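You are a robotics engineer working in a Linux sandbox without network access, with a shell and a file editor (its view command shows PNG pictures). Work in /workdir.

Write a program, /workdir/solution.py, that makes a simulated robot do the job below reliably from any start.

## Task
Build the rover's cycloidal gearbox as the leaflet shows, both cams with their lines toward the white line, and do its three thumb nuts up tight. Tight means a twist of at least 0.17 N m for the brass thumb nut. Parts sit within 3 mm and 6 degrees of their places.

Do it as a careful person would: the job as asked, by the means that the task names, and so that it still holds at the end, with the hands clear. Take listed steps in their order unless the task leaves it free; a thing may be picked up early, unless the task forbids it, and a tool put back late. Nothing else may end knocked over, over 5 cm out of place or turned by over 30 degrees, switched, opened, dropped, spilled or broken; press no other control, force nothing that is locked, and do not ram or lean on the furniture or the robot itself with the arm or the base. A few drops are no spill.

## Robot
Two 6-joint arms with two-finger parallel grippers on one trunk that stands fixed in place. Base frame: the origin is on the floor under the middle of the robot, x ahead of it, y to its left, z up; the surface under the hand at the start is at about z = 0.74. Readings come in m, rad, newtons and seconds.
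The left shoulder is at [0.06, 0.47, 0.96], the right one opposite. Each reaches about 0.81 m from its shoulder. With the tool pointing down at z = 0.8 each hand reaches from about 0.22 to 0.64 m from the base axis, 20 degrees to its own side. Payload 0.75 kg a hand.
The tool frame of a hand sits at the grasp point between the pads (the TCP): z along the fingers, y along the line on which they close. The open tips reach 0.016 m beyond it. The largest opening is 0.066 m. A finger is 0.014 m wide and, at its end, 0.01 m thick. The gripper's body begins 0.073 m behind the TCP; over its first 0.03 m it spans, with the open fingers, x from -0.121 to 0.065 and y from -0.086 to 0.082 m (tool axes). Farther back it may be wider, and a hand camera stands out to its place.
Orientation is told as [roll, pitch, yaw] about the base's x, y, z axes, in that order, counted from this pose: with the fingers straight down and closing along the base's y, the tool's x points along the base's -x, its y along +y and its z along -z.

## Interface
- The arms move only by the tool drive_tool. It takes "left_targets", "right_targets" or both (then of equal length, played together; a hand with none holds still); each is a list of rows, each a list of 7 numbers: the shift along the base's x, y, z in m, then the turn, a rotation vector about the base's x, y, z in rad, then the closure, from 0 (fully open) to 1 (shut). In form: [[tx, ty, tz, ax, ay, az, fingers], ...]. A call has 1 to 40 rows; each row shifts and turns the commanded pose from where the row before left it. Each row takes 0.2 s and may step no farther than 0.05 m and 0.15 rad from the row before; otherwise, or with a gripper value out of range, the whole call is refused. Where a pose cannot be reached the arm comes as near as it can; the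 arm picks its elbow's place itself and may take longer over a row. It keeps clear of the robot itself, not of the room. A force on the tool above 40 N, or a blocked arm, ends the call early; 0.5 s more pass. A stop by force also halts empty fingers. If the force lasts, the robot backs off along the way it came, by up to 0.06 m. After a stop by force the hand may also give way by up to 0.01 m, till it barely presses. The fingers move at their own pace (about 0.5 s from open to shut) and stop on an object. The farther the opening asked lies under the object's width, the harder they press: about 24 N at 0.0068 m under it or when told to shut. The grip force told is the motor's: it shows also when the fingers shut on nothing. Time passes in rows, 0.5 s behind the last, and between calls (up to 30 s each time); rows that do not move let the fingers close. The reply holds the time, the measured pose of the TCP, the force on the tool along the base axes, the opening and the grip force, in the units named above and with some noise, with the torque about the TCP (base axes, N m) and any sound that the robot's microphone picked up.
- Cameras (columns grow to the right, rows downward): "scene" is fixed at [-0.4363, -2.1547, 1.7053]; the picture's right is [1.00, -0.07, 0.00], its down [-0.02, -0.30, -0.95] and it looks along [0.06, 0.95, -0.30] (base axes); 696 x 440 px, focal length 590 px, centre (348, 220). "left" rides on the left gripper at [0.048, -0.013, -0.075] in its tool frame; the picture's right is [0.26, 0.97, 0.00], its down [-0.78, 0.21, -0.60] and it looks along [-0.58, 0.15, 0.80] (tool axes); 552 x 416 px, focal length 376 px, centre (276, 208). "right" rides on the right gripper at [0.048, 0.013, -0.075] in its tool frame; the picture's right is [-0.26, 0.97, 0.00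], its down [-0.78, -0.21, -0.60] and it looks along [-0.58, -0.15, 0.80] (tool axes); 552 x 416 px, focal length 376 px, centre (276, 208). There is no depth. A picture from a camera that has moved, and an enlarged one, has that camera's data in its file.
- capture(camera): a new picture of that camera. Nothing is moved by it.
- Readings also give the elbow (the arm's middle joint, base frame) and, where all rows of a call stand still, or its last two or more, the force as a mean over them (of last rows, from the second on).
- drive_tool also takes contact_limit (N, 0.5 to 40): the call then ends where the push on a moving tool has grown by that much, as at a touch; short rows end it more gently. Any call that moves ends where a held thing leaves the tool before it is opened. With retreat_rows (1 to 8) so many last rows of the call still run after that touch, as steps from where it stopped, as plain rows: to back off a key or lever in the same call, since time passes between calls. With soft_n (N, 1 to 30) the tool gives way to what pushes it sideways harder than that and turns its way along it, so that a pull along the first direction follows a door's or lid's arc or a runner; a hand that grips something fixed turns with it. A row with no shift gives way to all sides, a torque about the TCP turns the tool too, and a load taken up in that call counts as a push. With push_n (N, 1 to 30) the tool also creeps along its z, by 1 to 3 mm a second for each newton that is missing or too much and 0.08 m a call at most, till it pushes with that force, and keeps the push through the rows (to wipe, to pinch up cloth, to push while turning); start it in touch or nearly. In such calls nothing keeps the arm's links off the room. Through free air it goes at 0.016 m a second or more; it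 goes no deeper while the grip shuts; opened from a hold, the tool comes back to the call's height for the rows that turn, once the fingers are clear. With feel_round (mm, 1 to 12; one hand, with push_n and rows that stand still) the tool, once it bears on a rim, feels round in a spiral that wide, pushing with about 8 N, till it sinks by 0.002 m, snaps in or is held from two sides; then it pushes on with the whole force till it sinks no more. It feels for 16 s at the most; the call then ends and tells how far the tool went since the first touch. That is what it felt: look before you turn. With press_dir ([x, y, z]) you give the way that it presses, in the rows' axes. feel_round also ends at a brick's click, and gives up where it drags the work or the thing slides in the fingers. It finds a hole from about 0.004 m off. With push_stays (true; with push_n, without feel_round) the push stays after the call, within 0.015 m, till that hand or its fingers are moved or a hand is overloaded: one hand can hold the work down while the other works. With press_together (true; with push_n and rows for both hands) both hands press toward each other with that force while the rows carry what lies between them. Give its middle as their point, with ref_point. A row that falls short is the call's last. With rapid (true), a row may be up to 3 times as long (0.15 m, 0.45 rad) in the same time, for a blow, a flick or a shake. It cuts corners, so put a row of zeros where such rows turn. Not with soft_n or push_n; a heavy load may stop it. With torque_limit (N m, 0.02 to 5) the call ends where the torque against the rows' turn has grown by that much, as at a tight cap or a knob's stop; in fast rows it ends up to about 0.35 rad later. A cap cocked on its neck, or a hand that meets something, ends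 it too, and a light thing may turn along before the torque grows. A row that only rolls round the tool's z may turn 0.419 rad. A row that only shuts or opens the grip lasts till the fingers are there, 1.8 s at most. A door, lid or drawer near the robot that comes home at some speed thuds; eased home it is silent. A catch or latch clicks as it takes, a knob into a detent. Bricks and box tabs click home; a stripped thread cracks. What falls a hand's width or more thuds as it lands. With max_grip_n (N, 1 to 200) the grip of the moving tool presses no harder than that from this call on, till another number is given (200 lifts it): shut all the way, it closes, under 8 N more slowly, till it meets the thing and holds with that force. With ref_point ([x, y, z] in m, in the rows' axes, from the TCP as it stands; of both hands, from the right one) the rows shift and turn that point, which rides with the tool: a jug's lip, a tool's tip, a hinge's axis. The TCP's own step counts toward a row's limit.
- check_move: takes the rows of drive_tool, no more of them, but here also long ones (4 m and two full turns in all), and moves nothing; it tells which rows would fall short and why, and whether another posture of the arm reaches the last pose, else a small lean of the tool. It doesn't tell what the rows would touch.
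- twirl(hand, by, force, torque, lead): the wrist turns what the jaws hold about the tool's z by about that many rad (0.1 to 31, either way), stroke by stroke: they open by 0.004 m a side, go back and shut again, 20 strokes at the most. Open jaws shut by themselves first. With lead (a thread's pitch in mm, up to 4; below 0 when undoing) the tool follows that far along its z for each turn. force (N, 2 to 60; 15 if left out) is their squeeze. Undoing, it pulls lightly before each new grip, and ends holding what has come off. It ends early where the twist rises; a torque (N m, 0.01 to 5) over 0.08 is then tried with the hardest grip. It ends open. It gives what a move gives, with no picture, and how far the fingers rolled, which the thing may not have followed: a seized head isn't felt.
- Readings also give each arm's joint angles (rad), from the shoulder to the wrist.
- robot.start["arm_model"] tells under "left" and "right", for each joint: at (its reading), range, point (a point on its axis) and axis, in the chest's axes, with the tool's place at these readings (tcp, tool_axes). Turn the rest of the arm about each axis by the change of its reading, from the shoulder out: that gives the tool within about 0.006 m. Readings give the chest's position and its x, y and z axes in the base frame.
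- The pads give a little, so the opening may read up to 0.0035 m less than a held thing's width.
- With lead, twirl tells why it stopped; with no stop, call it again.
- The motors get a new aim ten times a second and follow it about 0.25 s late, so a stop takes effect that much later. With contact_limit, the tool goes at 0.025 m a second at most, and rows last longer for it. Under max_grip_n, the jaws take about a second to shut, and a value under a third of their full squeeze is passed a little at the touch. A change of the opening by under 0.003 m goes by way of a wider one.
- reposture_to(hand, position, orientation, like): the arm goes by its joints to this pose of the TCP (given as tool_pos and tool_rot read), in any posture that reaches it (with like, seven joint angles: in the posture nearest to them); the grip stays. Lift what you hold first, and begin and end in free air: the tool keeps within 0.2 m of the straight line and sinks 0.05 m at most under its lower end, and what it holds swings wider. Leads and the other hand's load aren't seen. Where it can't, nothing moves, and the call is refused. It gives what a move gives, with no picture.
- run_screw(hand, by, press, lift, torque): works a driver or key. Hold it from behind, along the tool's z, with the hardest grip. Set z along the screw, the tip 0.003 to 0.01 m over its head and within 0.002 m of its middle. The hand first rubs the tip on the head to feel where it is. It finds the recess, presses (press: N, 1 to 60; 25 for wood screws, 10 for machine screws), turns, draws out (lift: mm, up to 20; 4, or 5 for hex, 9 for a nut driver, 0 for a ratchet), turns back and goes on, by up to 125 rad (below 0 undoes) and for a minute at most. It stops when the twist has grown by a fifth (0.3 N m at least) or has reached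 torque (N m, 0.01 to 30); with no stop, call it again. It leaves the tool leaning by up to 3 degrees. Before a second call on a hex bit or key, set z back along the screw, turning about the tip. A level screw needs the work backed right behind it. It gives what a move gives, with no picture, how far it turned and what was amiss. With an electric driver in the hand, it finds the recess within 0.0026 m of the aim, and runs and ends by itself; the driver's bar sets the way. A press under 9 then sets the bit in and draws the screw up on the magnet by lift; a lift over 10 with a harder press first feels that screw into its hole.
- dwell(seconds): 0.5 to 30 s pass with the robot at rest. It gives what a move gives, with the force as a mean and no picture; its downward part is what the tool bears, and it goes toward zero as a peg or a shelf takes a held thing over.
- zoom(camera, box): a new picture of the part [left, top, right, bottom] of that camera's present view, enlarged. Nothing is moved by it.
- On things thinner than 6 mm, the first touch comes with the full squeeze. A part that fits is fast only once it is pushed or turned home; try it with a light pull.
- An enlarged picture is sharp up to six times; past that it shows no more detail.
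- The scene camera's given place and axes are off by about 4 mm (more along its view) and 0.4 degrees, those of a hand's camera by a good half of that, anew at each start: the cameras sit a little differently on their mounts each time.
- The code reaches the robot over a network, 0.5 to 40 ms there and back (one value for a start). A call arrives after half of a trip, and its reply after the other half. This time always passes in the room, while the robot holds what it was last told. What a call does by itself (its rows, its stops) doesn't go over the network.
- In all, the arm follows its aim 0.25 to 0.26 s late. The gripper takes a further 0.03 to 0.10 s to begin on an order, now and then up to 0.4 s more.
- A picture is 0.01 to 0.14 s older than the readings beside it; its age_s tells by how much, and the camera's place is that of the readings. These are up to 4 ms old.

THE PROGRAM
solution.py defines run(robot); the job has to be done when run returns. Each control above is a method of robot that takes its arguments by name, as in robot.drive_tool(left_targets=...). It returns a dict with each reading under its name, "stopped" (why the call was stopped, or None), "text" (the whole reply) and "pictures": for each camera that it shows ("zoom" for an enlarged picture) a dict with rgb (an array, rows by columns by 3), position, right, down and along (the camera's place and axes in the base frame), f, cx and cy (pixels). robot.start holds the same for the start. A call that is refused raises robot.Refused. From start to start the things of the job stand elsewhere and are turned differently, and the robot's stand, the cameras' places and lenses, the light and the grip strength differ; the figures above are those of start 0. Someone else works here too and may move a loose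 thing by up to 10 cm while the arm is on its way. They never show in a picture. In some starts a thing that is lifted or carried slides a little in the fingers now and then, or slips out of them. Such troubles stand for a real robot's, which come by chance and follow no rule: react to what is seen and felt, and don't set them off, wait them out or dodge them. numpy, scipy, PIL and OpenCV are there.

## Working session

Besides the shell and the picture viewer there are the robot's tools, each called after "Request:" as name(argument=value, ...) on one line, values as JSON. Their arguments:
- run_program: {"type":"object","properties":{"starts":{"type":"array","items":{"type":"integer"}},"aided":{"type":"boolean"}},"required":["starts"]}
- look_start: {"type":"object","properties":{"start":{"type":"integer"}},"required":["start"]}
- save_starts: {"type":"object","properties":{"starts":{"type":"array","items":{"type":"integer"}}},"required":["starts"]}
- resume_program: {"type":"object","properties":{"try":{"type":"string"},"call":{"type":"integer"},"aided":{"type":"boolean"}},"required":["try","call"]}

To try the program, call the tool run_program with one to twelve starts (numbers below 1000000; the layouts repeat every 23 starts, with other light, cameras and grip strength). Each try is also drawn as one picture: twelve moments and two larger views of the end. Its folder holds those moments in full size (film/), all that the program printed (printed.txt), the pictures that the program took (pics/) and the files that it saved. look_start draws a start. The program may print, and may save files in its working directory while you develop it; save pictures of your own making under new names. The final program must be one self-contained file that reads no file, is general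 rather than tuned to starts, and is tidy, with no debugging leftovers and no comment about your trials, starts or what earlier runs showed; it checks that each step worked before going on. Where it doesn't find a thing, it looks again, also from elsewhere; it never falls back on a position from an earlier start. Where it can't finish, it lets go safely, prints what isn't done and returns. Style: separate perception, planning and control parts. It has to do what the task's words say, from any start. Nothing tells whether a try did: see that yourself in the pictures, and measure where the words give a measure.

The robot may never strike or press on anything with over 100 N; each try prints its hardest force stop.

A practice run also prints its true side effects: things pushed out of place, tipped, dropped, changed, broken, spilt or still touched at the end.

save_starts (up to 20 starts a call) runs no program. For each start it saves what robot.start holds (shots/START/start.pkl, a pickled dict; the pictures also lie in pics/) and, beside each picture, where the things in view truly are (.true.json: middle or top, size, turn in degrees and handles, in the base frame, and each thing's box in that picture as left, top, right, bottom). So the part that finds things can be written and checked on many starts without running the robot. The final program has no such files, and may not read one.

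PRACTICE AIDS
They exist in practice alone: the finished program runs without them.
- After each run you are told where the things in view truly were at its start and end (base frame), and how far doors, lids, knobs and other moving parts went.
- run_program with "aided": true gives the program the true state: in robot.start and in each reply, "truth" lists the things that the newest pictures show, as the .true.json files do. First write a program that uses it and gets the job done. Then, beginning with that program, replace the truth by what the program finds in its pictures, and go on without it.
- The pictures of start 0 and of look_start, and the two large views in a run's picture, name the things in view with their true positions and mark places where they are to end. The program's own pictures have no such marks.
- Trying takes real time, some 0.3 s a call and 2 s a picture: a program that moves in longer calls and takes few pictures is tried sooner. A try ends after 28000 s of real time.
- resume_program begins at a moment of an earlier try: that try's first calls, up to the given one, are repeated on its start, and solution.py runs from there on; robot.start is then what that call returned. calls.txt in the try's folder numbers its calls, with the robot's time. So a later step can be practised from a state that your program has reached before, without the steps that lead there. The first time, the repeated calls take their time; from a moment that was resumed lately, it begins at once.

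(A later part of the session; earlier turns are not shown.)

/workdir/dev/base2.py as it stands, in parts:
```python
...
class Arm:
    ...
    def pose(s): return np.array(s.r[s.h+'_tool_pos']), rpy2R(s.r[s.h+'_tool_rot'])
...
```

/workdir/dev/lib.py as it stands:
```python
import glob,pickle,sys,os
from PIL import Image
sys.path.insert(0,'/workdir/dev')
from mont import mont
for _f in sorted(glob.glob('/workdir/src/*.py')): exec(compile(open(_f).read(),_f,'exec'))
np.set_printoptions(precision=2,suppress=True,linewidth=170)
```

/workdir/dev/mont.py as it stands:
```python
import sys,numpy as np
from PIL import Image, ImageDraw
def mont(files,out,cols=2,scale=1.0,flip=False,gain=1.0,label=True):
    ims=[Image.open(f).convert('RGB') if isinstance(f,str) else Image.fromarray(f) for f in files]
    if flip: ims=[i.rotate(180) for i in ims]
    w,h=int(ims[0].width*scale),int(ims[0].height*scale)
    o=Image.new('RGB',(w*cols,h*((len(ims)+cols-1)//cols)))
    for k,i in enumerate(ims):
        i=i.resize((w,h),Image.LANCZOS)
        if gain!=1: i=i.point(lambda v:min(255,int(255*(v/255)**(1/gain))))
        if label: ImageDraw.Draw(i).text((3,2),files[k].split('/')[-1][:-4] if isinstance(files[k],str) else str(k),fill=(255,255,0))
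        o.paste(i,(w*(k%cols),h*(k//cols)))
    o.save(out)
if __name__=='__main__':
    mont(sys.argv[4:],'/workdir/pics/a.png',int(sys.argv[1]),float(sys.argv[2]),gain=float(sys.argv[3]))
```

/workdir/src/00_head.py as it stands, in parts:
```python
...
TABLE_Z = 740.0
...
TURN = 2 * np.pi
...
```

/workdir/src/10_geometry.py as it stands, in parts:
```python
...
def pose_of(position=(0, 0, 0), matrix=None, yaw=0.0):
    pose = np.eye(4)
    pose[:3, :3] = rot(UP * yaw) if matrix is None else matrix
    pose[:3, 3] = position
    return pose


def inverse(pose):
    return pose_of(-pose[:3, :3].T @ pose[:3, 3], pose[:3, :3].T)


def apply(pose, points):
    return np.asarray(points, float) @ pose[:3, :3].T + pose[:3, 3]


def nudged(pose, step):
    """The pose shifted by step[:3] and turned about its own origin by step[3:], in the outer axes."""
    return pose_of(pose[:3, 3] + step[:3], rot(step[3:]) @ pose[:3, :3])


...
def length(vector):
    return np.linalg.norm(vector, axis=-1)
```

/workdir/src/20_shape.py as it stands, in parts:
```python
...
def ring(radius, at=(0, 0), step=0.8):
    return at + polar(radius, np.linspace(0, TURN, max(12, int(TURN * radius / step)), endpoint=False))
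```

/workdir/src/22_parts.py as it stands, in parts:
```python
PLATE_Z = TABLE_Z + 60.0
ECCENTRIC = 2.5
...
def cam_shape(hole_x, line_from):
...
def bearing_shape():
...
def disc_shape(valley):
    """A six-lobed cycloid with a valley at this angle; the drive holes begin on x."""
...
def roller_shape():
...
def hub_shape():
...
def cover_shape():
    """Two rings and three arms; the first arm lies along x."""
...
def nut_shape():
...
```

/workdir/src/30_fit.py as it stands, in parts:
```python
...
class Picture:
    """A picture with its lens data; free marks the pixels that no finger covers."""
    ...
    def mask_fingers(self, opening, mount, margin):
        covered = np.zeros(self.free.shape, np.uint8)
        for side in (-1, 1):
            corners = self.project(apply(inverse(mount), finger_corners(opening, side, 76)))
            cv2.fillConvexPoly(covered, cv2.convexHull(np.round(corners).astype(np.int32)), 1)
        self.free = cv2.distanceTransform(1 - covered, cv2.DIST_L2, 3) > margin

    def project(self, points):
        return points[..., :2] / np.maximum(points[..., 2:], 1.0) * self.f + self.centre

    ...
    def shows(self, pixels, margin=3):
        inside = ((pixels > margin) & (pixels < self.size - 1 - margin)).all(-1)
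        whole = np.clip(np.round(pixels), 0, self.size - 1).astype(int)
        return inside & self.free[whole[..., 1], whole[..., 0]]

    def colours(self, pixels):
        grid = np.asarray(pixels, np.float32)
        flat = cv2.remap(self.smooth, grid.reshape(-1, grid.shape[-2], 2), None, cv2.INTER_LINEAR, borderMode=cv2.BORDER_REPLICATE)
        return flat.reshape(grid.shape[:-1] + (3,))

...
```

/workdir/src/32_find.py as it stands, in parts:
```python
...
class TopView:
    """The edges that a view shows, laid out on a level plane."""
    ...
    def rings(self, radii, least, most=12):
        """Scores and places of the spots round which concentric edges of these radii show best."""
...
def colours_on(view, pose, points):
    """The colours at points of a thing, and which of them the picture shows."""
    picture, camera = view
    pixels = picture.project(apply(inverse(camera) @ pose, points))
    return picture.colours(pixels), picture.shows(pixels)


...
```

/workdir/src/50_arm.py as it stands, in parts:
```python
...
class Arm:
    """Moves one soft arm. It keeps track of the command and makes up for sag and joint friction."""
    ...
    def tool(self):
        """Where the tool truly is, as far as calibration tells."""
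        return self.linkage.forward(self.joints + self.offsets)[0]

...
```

Request:
run_program(starts=[0,2,3,5,6,7,8,9,10,11])

```text
start 0: the program ran to its end; ended at 172 s after 90 calls; force stops 0; side effects: none; picture: runs/014_start0/film.png
truly, at the start (base frame, m): ball bearing middle [0.329, -0.073, 0.744], turned 72.0 degrees; orange lobed disc middle [0.398, 0.292, 0.744], turned 38.0 degrees; red cam middle [0.395, -0.195, 0.744], turned -34.0 degrees; ball bearing middle [0.514, -0.304, 0.744], turned -61.0 degrees; blue lobed disc middle [0.49, -0.219, 0.744], turned 167.0 degrees; white roller middle [0.478, 0.301, 0.751], turned 126.0 degrees; white roller middle [0.567, 0.367, 0.751], turned 75.0 degrees; white roller middle [0.519, 0.246, 0.751], turned -129.0 degrees; white roller middle [0.321, 0.126, 0.751], turned 136.0 degrees; white roller middle [0.548, 0.123, 0.751], turned -97.0 degrees; white roller middle [0.648, 0.239, 0.751], turned 3.0 degrees; white roller middle [0.373, 0.077, 0.751], turned -170.0 degrees; output hub middle [0.431, 0.158, 0.763], turned -77.0 degrees; green gearbox cover middle [0.402, -0.416, 0.744], turned 160.0 degrees; brass thumb nut middle [0.607, 0.016, 0.748], turned -168.0 degrees; brass thumb nut middle [0.362, 0.18, 0.748], turned 2.0 degrees
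truly, at the end (base frame, m): orange lobed disc middle [0.398, 0.292, 0.744], turned 38.0 degrees; ball bearing middle [0.514, -0.304, 0.744], turned -61.0 degrees; blue lobed disc middle [0.49, -0.219, 0.744], turned 167.0 degrees; white roller middle [0.567, 0.367, 0.751], turned 75.0 degrees; output hub middle [0.431, 0.158, 0.763], turned -77.0 degrees; green gearbox cover middle [0.402, -0.416, 0.744], turned 160.0 degrees; brass thumb nut middle [0.325, -0.122, 0.748], turned -126.0 degrees
left  * 0.77(0.0) 0.81(1.3) 0.77(1.2) 0.82(0.2) 0.82(3.7) 0.80(0.4) 0.85(0.5) 0.85(0.8) 0.82(0.3) 0.85(0.3)
right  * 0.79(19.4) 0.82(1.7) 0.83(0.8) 0.84(0.4) 0.86(1.6) 0.81(1.0) 0.85(0.7) 0.84(0.5) 0.79(0.4) 0.84(0.4)
[ -1.  -6.  -1. -22.  21. -20.] [  5. -10.   0.  21. -20. -34.] [450.48 -45.21  -1.56]

start 2: the program ran to its end; ended at 150 s after 85 calls; force stops 0; side effects: none; picture: runs/014_start2/film.png
truly, at the start (base frame, m): gold cam middle [0.521, 0.011, 0.744], turned 159.0 degrees; ball bearing middle [0.311, 0.227, 0.744], turned -4.0 degrees; orange lobed disc middle [0.534, 0.255, 0.744], turned 12.0 degrees; red cam middle [0.469, -0.22, 0.744], turned -19.0 degrees; ball bearing middle [0.378, -0.255, 0.744], turned 85.0 degrees; blue lobed disc middle [0.304, -0.284, 0.744], turned -112.0 degrees; white roller middle [0.367, 0.311, 0.751], turned -167.0 degrees; white roller middle [0.435, 0.126, 0.751], turned 0.0 degrees; white roller middle [0.327, 0.167, 0.751], turned 9.0 degrees; white roller middle [0.288, -0.142, 0.751], turned 135.0 degrees; white roller middle [0.514, -0.056, 0.751], turned -162.0 degrees; white roller middle [0.522, 0.334, 0.751], turned 3.0 degrees; output hub middle [0.315, 0.073, 0.763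], turned -178.0 degrees; green gearbox cover middle [0.498, -0.336, 0.744], turned -99.0 degrees; brass thumb nut middle [0.531, -0.146, 0.748], turned 50.0 degrees; brass thumb nut middle [0.281, -0.359, 0.748], turned 124.0 degrees
truly, at the end (base frame, m): orange lobed disc middle [0.534, 0.255, 0.744], turned 12.0 degrees; ball bearing middle [0.378, -0.255, 0.744], turned 85.0 degrees; blue lobed disc middle [0.304, -0.284, 0.744], turned -112.0 degrees; white roller middle [0.288, -0.142, 0.751], turned 135.0 degrees; white roller middle [0.514, -0.056, 0.751], turned -162.0 degrees; output hub middle [0.315, 0.073, 0.763], turned -178.0 degrees; green gearbox cover middle [0.498, -0.336, 0.744], turned -99.0 degrees; brass thumb nut middle [0.531, -0.146, 0.748], turned 50.0 degrees; brass thumb nut middle [0.281, -0.359, 0.748], turned 124.0 degrees; brass thumb nut middle [0.283, -0.032, 0.748], turned -81.0 degrees
left  * 0.85(0.0) 0.86(5.1) 0.83(1.3) 0.84(2.2) 0.88(4.4) 0.88(2.0) 0.89(1.8) 0.89(0.1) 0.89(0.8) 0.90(0.5)
right  * 0.84(28.2) 0.82(1.7) 0.82(1.2) 0.85(0.6) 0.87(2.2) 0.82(1.5) 0.83(0.5) skip skip 0.85(0.1)
[-20.  -7.   9.   4.  66. -43.] [ -1.  -6.  -3.  46.  -7. -43.] [397.3  -93.8   -1.55]

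start 3: the program ran to its end; ended at 173 s after 90 calls; force stops 0; side effects: none; picture: runs/014_start3/film.png
truly, at the start (base frame, m): gold cam middle [0.406, 0.128, 0.744], turned 10.0 degrees; ball bearing middle [0.575, 0.052, 0.744], turned -144.0 degrees; orange lobed disc middle [0.641, 0.266, 0.744], turned 17.0 degrees; red cam middle [0.492, -0.303, 0.744], turned -90.0 degrees; ball bearing middle [0.349, -0.394, 0.744], turned 139.0 degrees; blue lobed disc middle [0.328, -0.157, 0.744], turned -130.0 degrees; white roller middle [0.669, 0.096, 0.751], turned 40.0 degrees; white roller middle [0.393, 0.172, 0.751], turned 180.0 degrees; white roller middle [0.435, 0.023, 0.751], turned -65.0 degrees; white roller middle [0.596, -0.038, 0.751], turned 68.0 degrees; white roller middle [0.446, 0.087, 0.751], turned -63.0 degrees; white roller middle [0.531, 0.167, 0.751], turned 27.0 degrees; white roller middle [0.468, 0.225, 0.751], turned 84.0 degrees; output hub middle [0.342, -0.029, 0.763], turned 32.0 degrees; green gearbox cover middle [0.546, -0.419, 0.744], turned -64.0 degrees; brass thumb nut middle [0.5, -0.212, 0.748], turned -102.0 degrees
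truly, at the end (base frame, m): orange lobed disc middle [0.641, 0.266, 0.744], turned 17.0 degrees; ball bearing middle [0.349, -0.394, 0.744], turned 139.0 degrees; blue lobed disc middle [0.328, -0.157, 0.744], turned -130.0 degrees; output hub middle [0.342, -0.029, 0.763], turned 32.0 degrees; green gearbox cover middle [0.546, -0.419, 0.744], turned -64.0 degrees; brass thumb nut middle [0.348, -0.245, 0.748], turned -103.0 degrees
left  * 0.88(0.0) 0.88(7.1) 0.85(2.0) 0.86(0.7) 0.87(1.1) 0.84(1.2) 0.85(0.7) 0.87(0.8) 0.87(0.5) 0.87(1.2)
right  * 0.77(20.3) 0.83(1.0) 0.80(0.7) 0.78(0.1) 0.86(0.8) 0.78(0.5) 0.83(0.8) 0.78(0.7) 0.83(0.5) 0.80(0.4)
[ -6. -11.   1.  52. -26.  52.] [-12.  -6.  -1.  -5.  39. -33.] [ 498.63 -106.31   -1.58]

start 5: the program ran to its end; ended at 173 s after 90 calls; force stops 0; side effects: none; picture: runs/014_start5/film.png
truly, at the start (base frame, m): gold cam middle [0.507, 0.317, 0.744], turned -7.0 degrees; ball bearing middle [0.319, -0.024, 0.744], turned -19.0 degrees; orange lobed disc middle [0.528, 0.162, 0.744], turned -102.0 degrees; red cam middle [0.511, -0.175, 0.744], turned 24.0 degrees; blue lobed disc middle [0.587, 0.053, 0.744], turned -120.0 degrees; white roller middle [0.439, 0.364, 0.751], turned 36.0 degrees; white roller middle [0.555, 0.354, 0.751], turned 91.0 degrees; white roller middle [0.308, 0.042, 0.751], turned 147.0 degrees; output hub middle [0.491, 0.258, 0.763], turned 169.0 degrees; green gearbox cover middle [0.388, -0.284, 0.744], turned 126.0 degrees; brass thumb nut middle [0.444, 0.132, 0.748], turned -64.0 degrees; brass thumb nut middle [0.361, -0.128, 0.748], turned 85.0 degrees; brass thumb nut middle [0.61, -0.073, 0.748], turned 171.0 degrees; gearbox leaflet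 middle [0.766, -0.061, 0.873], turned -83.0 degrees
truly, at the end (base frame, m): red cam middle [0.511, -0.175, 0.744], turned 24.0 degrees; blue lobed disc middle [0.587, 0.053, 0.744], turned -120.0 degrees; white roller middle [0.555, 0.354, 0.751], turned 91.0 degrees; output hub middle [0.491, 0.258, 0.763], turned 169.0 degrees; green gearbox cover middle [0.388, -0.284, 0.744], turned 126.0 degrees; brass thumb nut middle [0.361, -0.128, 0.748], turned 85.0 degrees; brass thumb nut middle [0.61, -0.073, 0.748], turned 171.0 degrees
left  * 0.81(0.0) 0.80(2.1) 0.80(1.2) 0.82(0.7) 0.88(1.9) 0.81(0.4) 0.80(0.4) 0.86(0.4) 0.83(0.6) 0.86(0.3)
right  * 0.81(17.1) 0.84(1.4) 0.79(0.4) 0.83(0.5) 0.84(2.5) 0.80(0.4) 0.86(0.2) 0.80(0.4) 0.83(0.8) 0.84(0.2)
[-11.  -9.   2.  58. -31. -39.] [-14. -13.   9.   2.   9.  53.] [452.9   -5.81  -1.58]

start 6: the program ran to its end; ended at 174 s after 90 calls; force stops 0; side effects: none; picture: runs/014_start6/film.png
truly, at the start (base frame, m): ball bearing middle [0.382, 0.226, 0.744], turned 31.0 degrees; orange lobed disc middle [0.236, -0.019, 0.744], turned 8.0 degrees; red cam middle [0.235, -0.152, 0.744], turned -43.0 degrees; ball bearing middle [0.351, 0.173, 0.744], turned -103.0 degrees; blue lobed disc middle [0.479, -0.147, 0.744], turned -53.0 degrees; white roller middle [0.268, 0.318, 0.751], turned -163.0 degrees; white roller middle [0.397, 0.274, 0.751], turned 4.0 degrees; white roller middle [0.513, 0.293, 0.751], turned 148.0 degrees; white roller middle [0.387, 0.363, 0.751], turned -27.0 degrees; output hub middle [0.533, 0.044, 0.763], turned -148.0 degrees; green gearbox cover middle [0.395, -0.323, 0.744], turned -25.0 degrees; brass thumb nut middle [0.278, 0.052, 0.748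], turned -142.0 degrees; brass thumb nut middle [0.332, 0.291, 0.748], turned -104.0 degrees; brass thumb nut middle [0.285, -0.091, 0.748], turned -63.0 degrees; gearbox leaflet middle [0.696, -0.005, 0.873], turned -94.0 degrees
truly, at the end (base frame, m): output hub middle [0.533, 0.044, 0.763], turned -148.0 degrees; green gearbox cover middle [0.395, -0.323, 0.744], turned -25.0 degrees
left  * 0.88(0.0) 0.86(1.2) 0.85(0.8) 0.86(0.8) 0.86(1.3) 0.86(0.6) 0.84(1.4) 0.88(0.7) 0.87(0.7) 0.90(0.3)
right  * 0.83(8.8) 0.86(0.6) 0.84(0.7) 0.83(0.5) 0.88(1.2) 0.83(0.5) 0.81(0.3) 0.84(0.3) 0.84(0.2) 0.85(0.2)
[-18.  -5.  -1.  34.  14.  17.] [-2. -5. -3.  9. -3. 11.] [401.36   0.73  -1.57]

start 7: the program ran to its end; ended at 160 s after 85 calls; force stops 0; side effects: none; picture: runs/014_start7/film.png
truly, at the start (base frame, m): gold cam middle [0.538, 0.048, 0.744], turned 42.0 degrees; ball bearing middle [0.455, 0.174, 0.744], turned 10.0 degrees; orange lobed disc middle [0.249, 0.114, 0.744], turned -106.0 degrees; red cam middle [0.456, -0.286, 0.744], turned -20.0 degrees; ball bearing middle [0.312, -0.316, 0.744], turned -124.0 degrees; blue lobed disc middle [0.261, -0.166, 0.744], turned 90.0 degrees; white roller middle [0.337, 0.231, 0.751], turned -95.0 degrees; white roller middle [0.291, 0.238, 0.751], turned -32.0 degrees; white roller middle [0.31, 0.294, 0.751], turned 162.0 degrees; white roller middle [0.393, 0.042, 0.751], turned -70.0 degrees; white roller middle [0.434, 0.314, 0.751], turned 150.0 degrees; white roller middle [0.46, 0.038, 0.751], turned -62.0 degrees; white roller middle [0.529, 0.13, 0.751], turned 55.0 degrees; output hub middle [0.541, -0.038, 0.763], turned -91.0 degrees; green gearbox cover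 middle [0.432, -0.457, 0.744], turned -67.0 degrees; brass thumb nut middle [0.327, 0.076, 0.748], turned -170.0 degrees
truly, at the end (base frame, m): orange lobed disc middle [0.249, 0.114, 0.744], turned -106.0 degrees; ball bearing middle [0.312, -0.316, 0.744], turned -124.0 degrees; blue lobed disc middle [0.261, -0.166, 0.744], turned 90.0 degrees; white roller middle [0.529, 0.13, 0.751], turned 55.0 degrees; output hub middle [0.541, -0.038, 0.763], turned -91.0 degrees; green gearbox cover middle [0.432, -0.457, 0.744], turned -67.0 degrees; brass thumb nut middle [0.327, 0.076, 0.748], turned -170.0 degrees; brass thumb nut middle [0.542, -0.23, 0.748], turned 12.0 degrees; brass thumb nut middle [0.29, -0.034, 0.748], turned -133.0 degrees
left  * -- * -- * 0.82(0.0) 0.82(2.8) 0.86(1.5) 0.84(0.8) 0.86(0.6) 0.87(1.1) 0.86(0.2) 0.87(0.1)
right  * 0.84(14.7) 0.85(1.5) 0.85(0.4) 0.88(0.6) 0.86(0.9) 0.84(0.5) 0.84(0.4) skip skip 0.87(0.4)
[  0.  -4.  -2. -14.   6.   9.] [-13.  -1.  -9.  40.   4. -54.] [401.74 -98.11  -1.57]

start 8: the program ran to its end; ended at 173 s after 90 calls; force stops 0; side effects: none; picture: runs/014_start8/film.png
truly, at the start (base frame, m): gold cam middle [0.32, -0.183, 0.744], turned -106.0 degrees; ball bearing middle [0.356, 0.251, 0.744], turned 107.0 degrees; orange lobed disc middle [0.588, -0.071, 0.744], turned -73.0 degrees; ball bearing middle [0.358, -0.257, 0.744], turned 82.0 degrees; blue lobed disc middle [0.357, -0.364, 0.744], turned 171.0 degrees; white roller middle [0.42, 0.096, 0.751], turned 88.0 degrees; white roller middle [0.426, 0.359, 0.751], turned -13.0 degrees; white roller middle [0.411, 0.15, 0.751], turned -10.0 degrees; white roller middle [0.292, 0.266, 0.751], turned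 25.0 degrees; white roller middle [0.563, 0.057, 0.751], turned 70.0 degrees; white roller middle [0.404, 0.211, 0.751], turned 165.0 degrees; white roller middle [0.4, 0.313, 0.751], turned -62.0 degrees; output hub middle [0.48, 0.255, 0.763], turned 92.0 degrees; green gearbox cover middle [0.518, -0.406, 0.744], turned -64.0 degrees; brass thumb nut middle [0.399, -0.19, 0.748], turned 15.0 degrees; brass thumb nut middle [0.573, -0.168, 0.748], turned 177.0 degrees
truly, at the end (base frame, m): orange lobed disc middle [0.588, -0.071, 0.744], turned -73.0 degrees; ball bearing middle [0.358, -0.257, 0.744], turned 82.0 degrees; blue lobed disc middle [0.357, -0.364, 0.744], turned 171.0 degrees; output hub middle [0.48, 0.255, 0.763], turned 92.0 degrees; green gearbox cover middle [0.518, -0.406, 0.744], turned -64.0 degrees; brass thumb nut middle [0.399, -0.19, 0.748], turned 15.0 degrees; brass thumb nut middle [0.573, -0.168, 0.748], turned 177.0 degrees
left  * 0.79(0.0) 0.78(1.3) 0.79(1.0) 0.78(0.7) 0.82(3.6) 0.80(0.4) 0.82(0.8) 0.83(0.9) 0.81(0.8) 0.85(0.3)
right  * 0.80(9.3) 0.84(0.9) 0.81(1.0) 0.84(1.0) 0.86(1.1) 0.82(0.8) 0.84(0.6) 0.85(0.4) 0.83(0.7) 0.84(0.3)
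[ -1.  -3.  -9.  14. -10. -14.] [  2.  -0.  -6. -22.   2.   2.] [453.02 -51.96  -1.57]

start 9: the program ran to its end; ended at 175 s after 90 calls; force stops 0; side effects: none; picture: runs/014_start9/film.png
truly, at the start (base frame, m): gold cam middle [0.351, 0.038, 0.744], turned -59.0 degrees; ball bearing middle [0.379, -0.08, 0.744], turned -158.0 degrees; orange lobed disc middle [0.525, 0.405, 0.744], turned 57.0 degrees; red cam middle [0.608, -0.127, 0.744], turned 27.0 degrees; ball bearing middle [0.537, -0.115, 0.744], turned -133.0 degrees; blue lobed disc middle [0.403, -0.229, 0.744], turned 87.0 degrees; white roller middle [0.454, 0.359, 0.751], turned 22.0 degrees; white roller middle [0.372, 0.25, 0.751], turned 106.0 degrees; white roller middle [0.407, 0.324, 0.751], turned 169.0 degrees; white roller middle [0.374, 0.204, 0.751], turned 27.0 degrees; white roller middle [0.434, 0.407, 0.751], turned 80.0 degrees; white roller middle [0.572, 0.242, 0.751], turned -76.0 degrees; white roller middle [0.527, 0.319, 0.751], turned -152.0 degrees; output hub middle [0.432, 0.471, 0.763], turned -92.0 degrees; green gearbox cover middle [0.517, -0.291, 0.744], turned 90.0 degrees; brass thumb nut middle [0.598, 0.369, 0.748], turned -17.0 degrees
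truly, at the end (base frame, m): orange lobed disc middle [0.525, 0.405, 0.744], turned 57.0 degrees; blue lobed disc middle [0.403, -0.229, 0.744], turned 87.0 degrees; white roller middle [0.572, 0.242, 0.751], turned -76.0 degrees; white roller middle [0.527, 0.319, 0.751], turned -152.0 degrees; output hub middle [0.432, 0.471, 0.763], turned -92.0 degrees; green gearbox cover middle [0.517, -0.291, 0.744], turned 90.0 degrees; brass thumb nut middle [0.598, 0.369, 0.748], turned -17.0 degrees; solder reel middle [0.26, -0.755, 0.755], turned -110.0 degrees
left  * 0.82(0.0) 0.82(1.7) 0.85(0.7) 0.84(0.5) 0.83(2.7) 0.86(0.3) 0.88(0.7) 0.85(0.8) 0.85(0.3) 0.91(0.2)
right  * 0.83(8.5) 0.82(0.9) 0.76(0.8) 0.81(0.4) 0.79(0.7) 0.80(0.8) 0.77(1.0) 0.77(0.4) 0.83(0.4) 0.83(0.3)
[ -5.  -3.  -4.   8.  18. -22.] [ -2.  -1.  -5.   4.  17. -30.] [498.31  50.64  -1.57]

start 10: the program ran to its end; ended at 173 s after 90 calls; force stops 0; side effects: none; picture: runs/014_start10/film.png
truly, at the start (base frame, m): gold cam middle [0.509, 0.299, 0.744], turned 17.0 degrees; ball bearing middle [0.657, 0.125, 0.744], turned -75.0 degrees; orange lobed disc middle [0.481, 0.191, 0.744], turned 85.0 degrees; red cam middle [0.561, -0.203, 0.744], turned 47.0 degrees; ball bearing middle [0.367, -0.128, 0.744], turned 96.0 degrees; blue lobed disc middle [0.466, -0.206, 0.744], turned 22.0 degrees; white roller middle [0.514, 0.391, 0.751], turned -92.0 degrees; white roller middle [0.469, 0.259, 0.751], turned 55.0 degrees; white roller middle [0.412, 0.082, 0.751], turned 39.0 degrees; white roller middle [0.589, 0.252, 0.751], turned 141.0 degrees; white roller middle [0.355, 0.075, 0.751], turned 112.0 degrees; white roller middle [0.418, 0.25, 0.751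], turned 106.0 degrees; output hub middle [0.664, -0.073, 0.763], turned 172.0 degrees; green gearbox cover middle [0.654, -0.352, 0.744], turned -148.0 degrees; brass thumb nut middle [0.354, -0.279, 0.748], turned -102.0 degrees; brass thumb nut middle [0.385, -0.048, 0.748], turned 31.0 degrees
truly, at the end (base frame, m): ball bearing middle [0.367, -0.128, 0.744], turned 96.0 degrees; blue lobed disc middle [0.466, -0.206, 0.744], turned 22.0 degrees; white roller middle [0.589, 0.252, 0.751], turned 141.0 degrees; output hub middle [0.664, -0.073, 0.763], turned 172.0 degrees; green gearbox cover middle [0.654, -0.352, 0.744], turned -148.0 degrees; brass thumb nut middle [0.354, -0.279, 0.748], turned -102.0 degrees; brass thumb nut middle [0.668, -0.141, 0.748], turned 21.0 degrees
left  * 0.80(0.0) 0.82(4.6) 0.80(0.7) 0.84(0.3) 0.81(2.2) 0.83(0.8) 0.87(0.5) 0.85(0.8) 0.84(0.7) 0.89(0.5)
right  * 0.83(8.9) 0.85(1.3) 0.83(0.7) 0.85(0.6) 0.84(0.7) 0.79(0.5) 0.86(0.3) 0.83(0.6) 0.83(0.5) 0.81(0.2)
[ -6.  -4.   1. -10.  33.  48.] [ 5. -8.  1. 15. -8. 45.] [497.14   4.29  -1.57]

start 11: the program ran to its end; ended at 174 s after 90 calls; force stops 0; side effects: none; picture: runs/014_start11/film.png
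truly, at the start (base frame, m): gold cam middle [0.472, 0.276, 0.744], turned 49.0 degrees; ball bearing middle [0.586, 0.187, 0.744], turned -10.0 degrees; orange lobed disc middle [0.354, 0.291, 0.744], turned 173.0 degrees; ball bearing middle [0.562, -0.077, 0.744], turned -115.0 degrees; blue lobed disc middle [0.347, -0.078, 0.744], turned -147.0 degrees; white roller middle [0.351, 0.186, 0.751], turned 133.0 degrees; white roller middle [0.323, 0.433, 0.751], turned 150.0 degrees; white roller middle [0.395, 0.36, 0.751], turned 19.0 degrees; white roller middle [0.361, 0.486, 0.751], turned 155.0 degrees; white roller middle [0.529, 0.317, 0.751], turned -12.0 degrees; white roller middle [0.45, 0.224, 0.751], turned -119.0 degrees; output hub middle [0.58, 0.115, 0.763], turned 127.0 degrees; green gearbox cover middle [0.431, -0.228, 0.744], turned -112.0 degrees; brass thumb nut middle [0.475, 0.322, 0.748], turned -23.0 degrees; brass thumb nut middle [0.489, -0.12, 0.748], turned 81.0 degrees
truly, at the end (base frame, m): orange lobed disc middle [0.354, 0.291, 0.744], turned 173.0 degrees; blue lobed disc middle [0.347, -0.078, 0.744], turned -147.0 degrees; white roller middle [0.529, 0.317, 0.751], turned -12.0 degrees; green gearbox cover middle [0.431, -0.228, 0.744], turned -112.0 degrees
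left  * 0.86(0.0) 0.82(0.9) 0.80(2.2) 0.79(0.7) 0.85(1.5) 0.81(0.9) 0.82(0.4) 0.84(0.5) 0.83(0.9) 0.85(0.1)
right  * 0.83(9.0) 0.83(1.7) 0.80(1.2) 0.82(0.9) 0.82(1.9) 0.82(0.5) 0.80(0.8) 0.80(0.5) 0.84(0.6) 0.82(0.7)
[-5. -3. -6. 16.  3. 66.] [-13. -13.   4.  28.   3. -19.] [451.38  49.04  -1.58]
```

```bash
cd /workdir && cat > dev/sv.py <<'EOF'
from lib import *
import json,time
class R: pass
def load(s,tags=('survey',)):
    d=f'/workdir/runs/014_start{s}';out,values,start=pickle.load(open(d+'/log.pkl','rb'));r=R();r.start=start
    arms={h:Arm(r,h) for h in('left','right')}
    for n,a in enumerate(arms.values()): a.offsets=values[12*n:][:6];a.mount=nudged(a.given_mount,values[12*n+6:][:6])
    files=[f for f in sorted(glob.glob(d+'/pics/*.png')) if not f.split('/')[-1].startswith('000')];views=[]
    for (tag,side,q,w,meta),f in zip(out,files):
        if tag in tags:
            a=arms[side];a.joints=q;p=Picture({**meta,'rgb':np.array(Image.open(f).convert('RGB'))});p.mask_fingers(w,a.mount,3);views.append((p,a.tool()@a.mount))
    return views,pose_of((*values[24:26],PLATE_Z),yaw=values[26]),arms
def truth(s):
    th={}
    for c in('scene','left','right'):
        for t in json.load(open(f'/workdir/shots/{s}/pics/000_{c}.true.json'))['things']: th[(t['name'],tuple(t['centre']))]=t
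    return [(k[0],np.array(k[1])*1000,t['yaw']) for k,t in th.items()]
def ortho(views,z=748,cell=1.):
    x,y=np.meshgrid(np.arange(900,150,-cell),np.arange(620,-620,-cell),indexing='ij');P=np.dstack([x,y,np.full_like(x,z)]);best=np.zeros(x.shape);im=np.zeros(x.shape+(3,),np.uint8);n=np.zeros(x.shape)
    for p,c in views:
        L=apply(inverse(c),P);u=p.project(L);ok=p.shows(u)&(L[...,2]>20);q=ok/length(L);m=q>best;im[m]=p.colours(u)[m];best[m]=q[m];n+=ok&(length(L)<450)
    return im,n
if __name__=='__main__':
    ims=[]
    for s in map(int,sys.argv[1:]):
        v,H,_=load(s);im,n=ortho(v);im[n==0]//=3;ims.append(im)
    mont(ims,'/workdir/pics/a.png',1,label=False)
EOF
cd dev && python sv.py 7 10
```

```text
(no output)
```

View /workdir/pics/a.png

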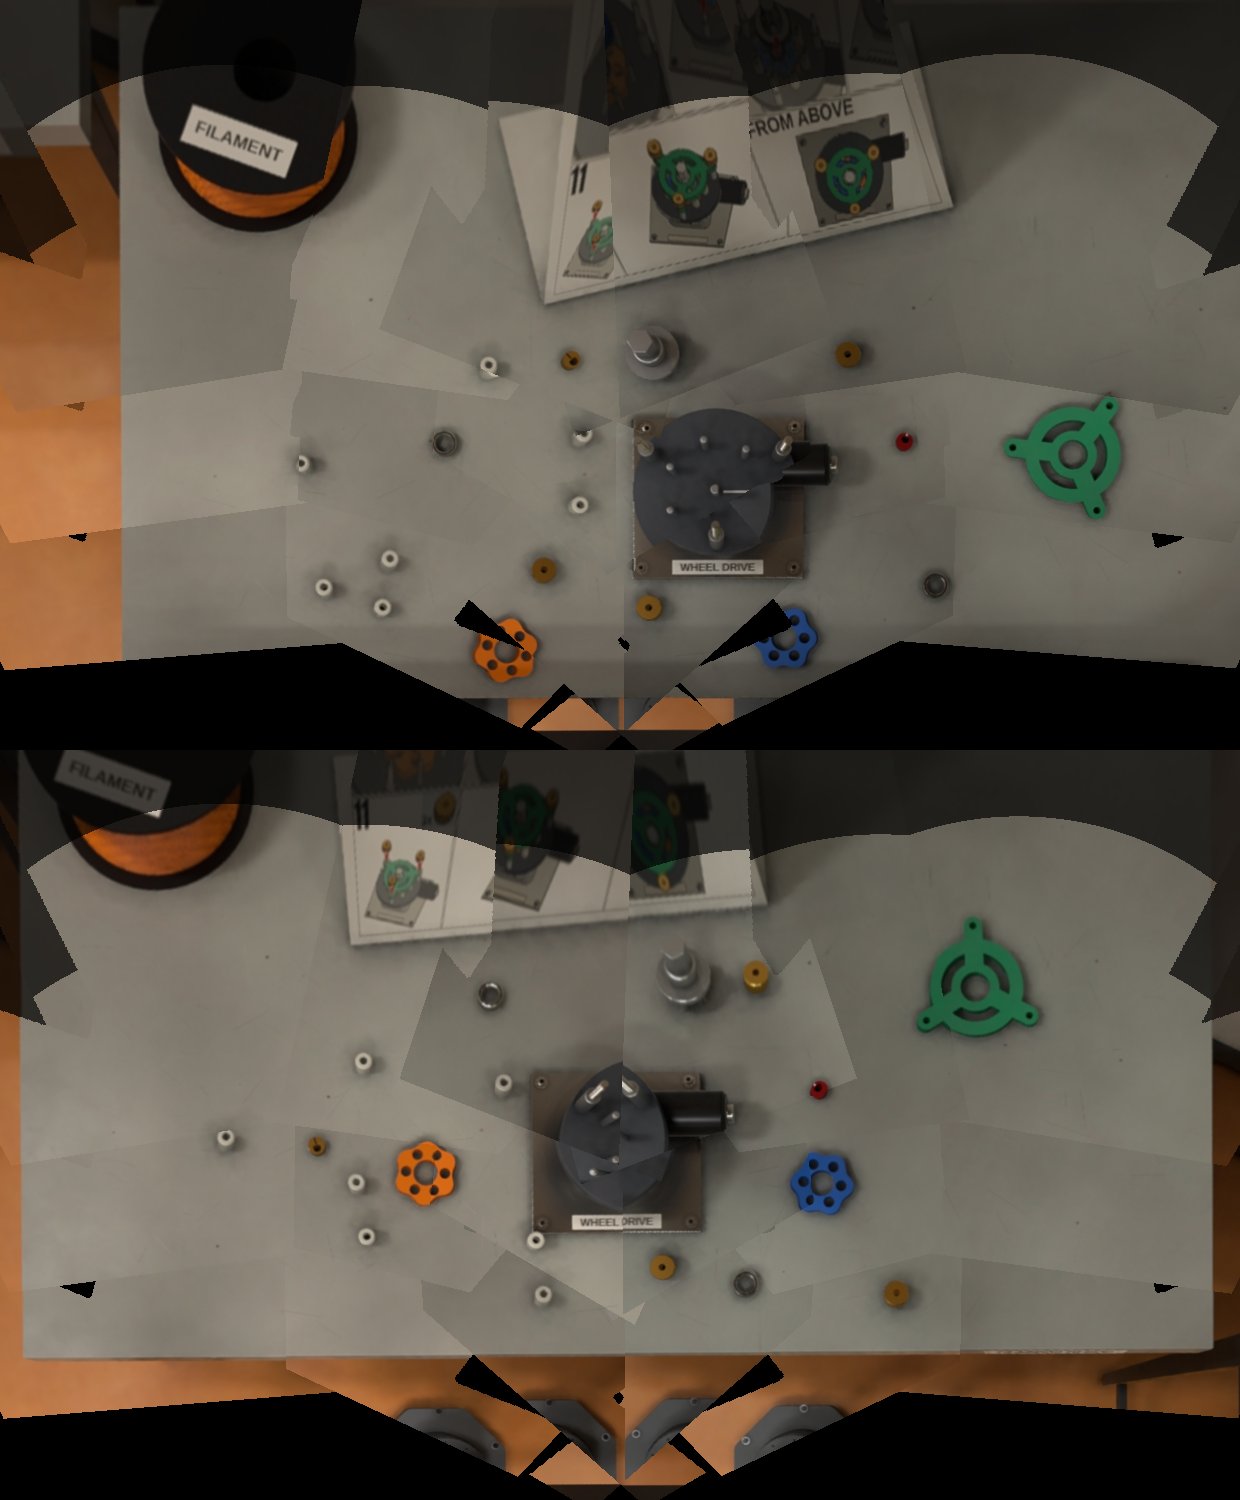

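```bash
cd /workdir && cat > src/24_kinds.py <<'EOF'
@dataclass(eq=False)
class Kind:
    """A kind of part. It looks the same when turned by period (0 if round)."""
    name: str
    shape: Shape
    period: float
    face: float         # the height of the face that it is found by
    rings: tuple        # the radii of that face's round edges
    tint: tuple         # that face's log red over green, blue over green and green over the table's
    tint_spread: tuple

    def __post_init__(self):
        flat = ndimage.binary_erosion(abs(self.shape.high - self.face) < 0.8, iterations=int(0.6 / self.shape.cell))
        spots = np.c_[self.shape.x[flat], self.shape.y[flat], self.shape.high[flat]]
        self.face_points = spots[np.linspace(0, len(spots) - 1, 150).astype(int)]


GOLD_CAM = Kind("gold cam", cam_shape(-ECCENTRIC, 0.7), TURN, 8, (8.6,), (0, 0, 0), (9, 9, 9))
RED_CAM = Kind("red cam", cam_shape(ECCENTRIC, 5.8), TURN, 8, (8.6,), (0, 0, 0), (9, 9, 9))
BEARING = Kind("ball bearing", bearing_shape(), 0, 8, (8.9, 12.4), (0, 0, 0), (9, 9, 9))
ORANGE_DISC = Kind("orange lobed disc", disc_shape(0.0), TURN / 6, 8, (12.85, 31), (0, 0, 0), (9, 9, 9))
BLUE_DISC = Kind("blue lobed disc", disc_shape(TURN / 12), TURN / 6, 8, (12.85, 31), (0, 0, 0), (9, 9, 9))
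ROLLER = Kind("white roller", roller_shape(), 0, 22, (3.4, 7.7), (0, 0, 0), (9, 9, 9))
HUB = Kind("output hub", hub_shape(), TURN / 6, 18.7, (25.3,), (0, 0, 0), (9, 9, 9))
COVER = Kind("green gearbox cover", cover_shape(), TURN / 3, 8, (14.6, 23.6, 34, 47.1), (0, 0, 0), (9, 9, 9))
NUT = Kind("brass thumb nut", nut_shape(), 0, 16, (3.3, 11.5), (0, 0, 0), (9, 9, 9))
KINDS = (GOLD_CAM, RED_CAM, BEARING, ORANGE_DISC, BLUE_DISC, ROLLER, HUB, COVER, NUT)


EOF
cat > dev/det0.py <<'EOF'
from sv import *
def tint_of(kind,pose,view):
    c,ok=colours_on(view,pose,kind.face_points);t,ok2=colours_on(view,pose_of((*pose[:2,3],TABLE_Z)),np.c_[ring(kind.shape.radius+9,step=3),np.zeros(len(ring(kind.shape.radius+9,step=3)))])
    if ok.sum()<20 or ok2.sum()<5: return None
    v=np.log((np.median(c[ok],0)+12)/(np.median(t[ok2],0)+12));return np.array([v[0]-v[1],v[2]-v[1],v[1]])
rows=[]
for s in map(int,sys.argv[1:]):
    views,H,_=load(s);T=truth(s);t0=time.time()
    for n,v in enumerate(views):
        tops={}
        for K in KINDS:
            if K.face not in tops: tops[K.face]=TopView(v,TABLE_Z+K.face,1.0,480)
            for rank,(sc,xy) in enumerate(tops[K.face].rings(K.rings,.12,10)):
                d=min([length(p[:2]-xy) for nm,p,_ in T if nm==K.name],default=99);near=min((length(p[:2]-xy),nm) for nm,p,_ in T)
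                P=pose_of((*xy,TABLE_Z));ti=tint_of(K,P,v)
                if ti is not None: rows.append((s,n,K.name,rank,sc,d,near,xy,ti,length(v[1][:3,3]-P[:3,3])))
    print(s,time.time()-t0,len(T))
pickle.dump(rows,open(f'/tmp/det{sys.argv[1]}.pkl','wb'))
EOF
cd dev && (python det0.py 0 2 3 5 6 & python det0.py 7 8 9 10 11; wait) && cat > t3.py <<'EOF'
from lib import *
rows=pickle.load(open('/tmp/det0.pkl','rb'))+pickle.load(open('/tmp/det7.pkl','rb'))
for K in KINDS:
    t=[r for r in rows if r[2]==K.name and r[5]<(20 if K is COVER else 6)];t=list({(r[0],r[1],tuple(np.round(r[7]/40))):r for r in t[::-1]}.values());f=[r for r in rows if r[2]==K.name and r[5]>30]
    C=np.array([r[8] for r in t]);print(K.name,len(t),'score',np.percentile([r[4] for r in t],[5,25,50]),'rank',np.percentile([r[3] for r in t],[50,95]),'err',np.percentile([r[5] for r in t],[50,95]),'tint',np.median(C,0),np.percentile(C,3,0),np.percentile(C,97,0),'false',np.percentile([r[4] for r in f],[50,95,100]))
EOF
python t3.py
```

```text
7 24.853025436401367 16
8 24.83385920524597 16
9 25.6048104763031 16
10 23.479079008102417 16
11 23.654051542282104 15
0 25.567622184753418 16
2 24.964271783828735 16
3 25.373514652252197 16
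5 23.4283185005188 14
6 23.514650583267212 15
gold cam 19 score [0.47 0.66 0.77] rank [2.  7.1] err [3.31 5.57] tint [ 0.27 -0.67 -0.49] [ 0.11 -0.78 -0.68] [ 0.31 -0.23  0.15] false [0.52 0.86 0.9 ]
red cam 22 score [0.57 0.67 0.72] rank [1. 3.] err [4.67 5.8 ] tint [ 1.36  0.06 -1.49] [ 1.05  0.03 -1.65] [ 1.45  0.11 -1.01] false [0.52 0.86 0.9 ]
ball bearing 49 score [0.41 0.48 0.53] rank [3. 7.] err [2.93 5.37] tint [ 0.05 -0.04 -0.41] [ 0.   -0.08 -0.7 ] [ 0.07  0.01 -0.16] false [0.4  0.73 0.84]
orange lobed disc 19 score [0.48 0.6  0.74] rank [0.  0.1] err [3.57 5.45] tint [ 0.54 -1.02 -0.27] [ 0.37 -1.34 -0.36] [ 0.62 -0.7  -0.14] false [0.27 0.47 0.78]
blue lobed disc 28 score [0.34 0.66 0.72] rank [0. 2.] err [3.75 5.41] tint [-0.56  0.54 -0.42] [-0.62  0.42 -0.57] [-0.37  0.61 -0.33] false [0.27 0.47 0.79]
white roller 141 score [0.57 0.84 0.88] rank [1. 4.] err [3.5  5.85] tint [ 0.   -0.    0.32] [-0.01 -0.01  0.22] [0.02 0.01 0.42] false [0.52 0.69 0.92]
output hub 36 score [0.35 0.41 0.49] rank [0. 6.] err [3.71 5.56] tint [ 0.01  0.01 -0.11] [-0.02 -0.01 -0.32] [0.04 0.05 0.31] false [0.35 0.48 0.61]
green gearbox cover 60 score [0.18 0.27 0.45] rank [0. 7.] err [13.28 15.97] tint [-0.87 -0.27 -0.06] [-0.94 -0.28 -0.17] [-0.56 -0.16 -0.01] false [0.22 0.32 0.41]
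brass thumb nut 42 score [0.43 0.7  0.78] rank [0.  4.9] err [3.6  5.56] tint [ 0.29 -0.78 -0.23] [ 0.13 -0.85 -0.47] [ 0.35 -0.58  0.22] false [0.42 0.69 0.96]
```

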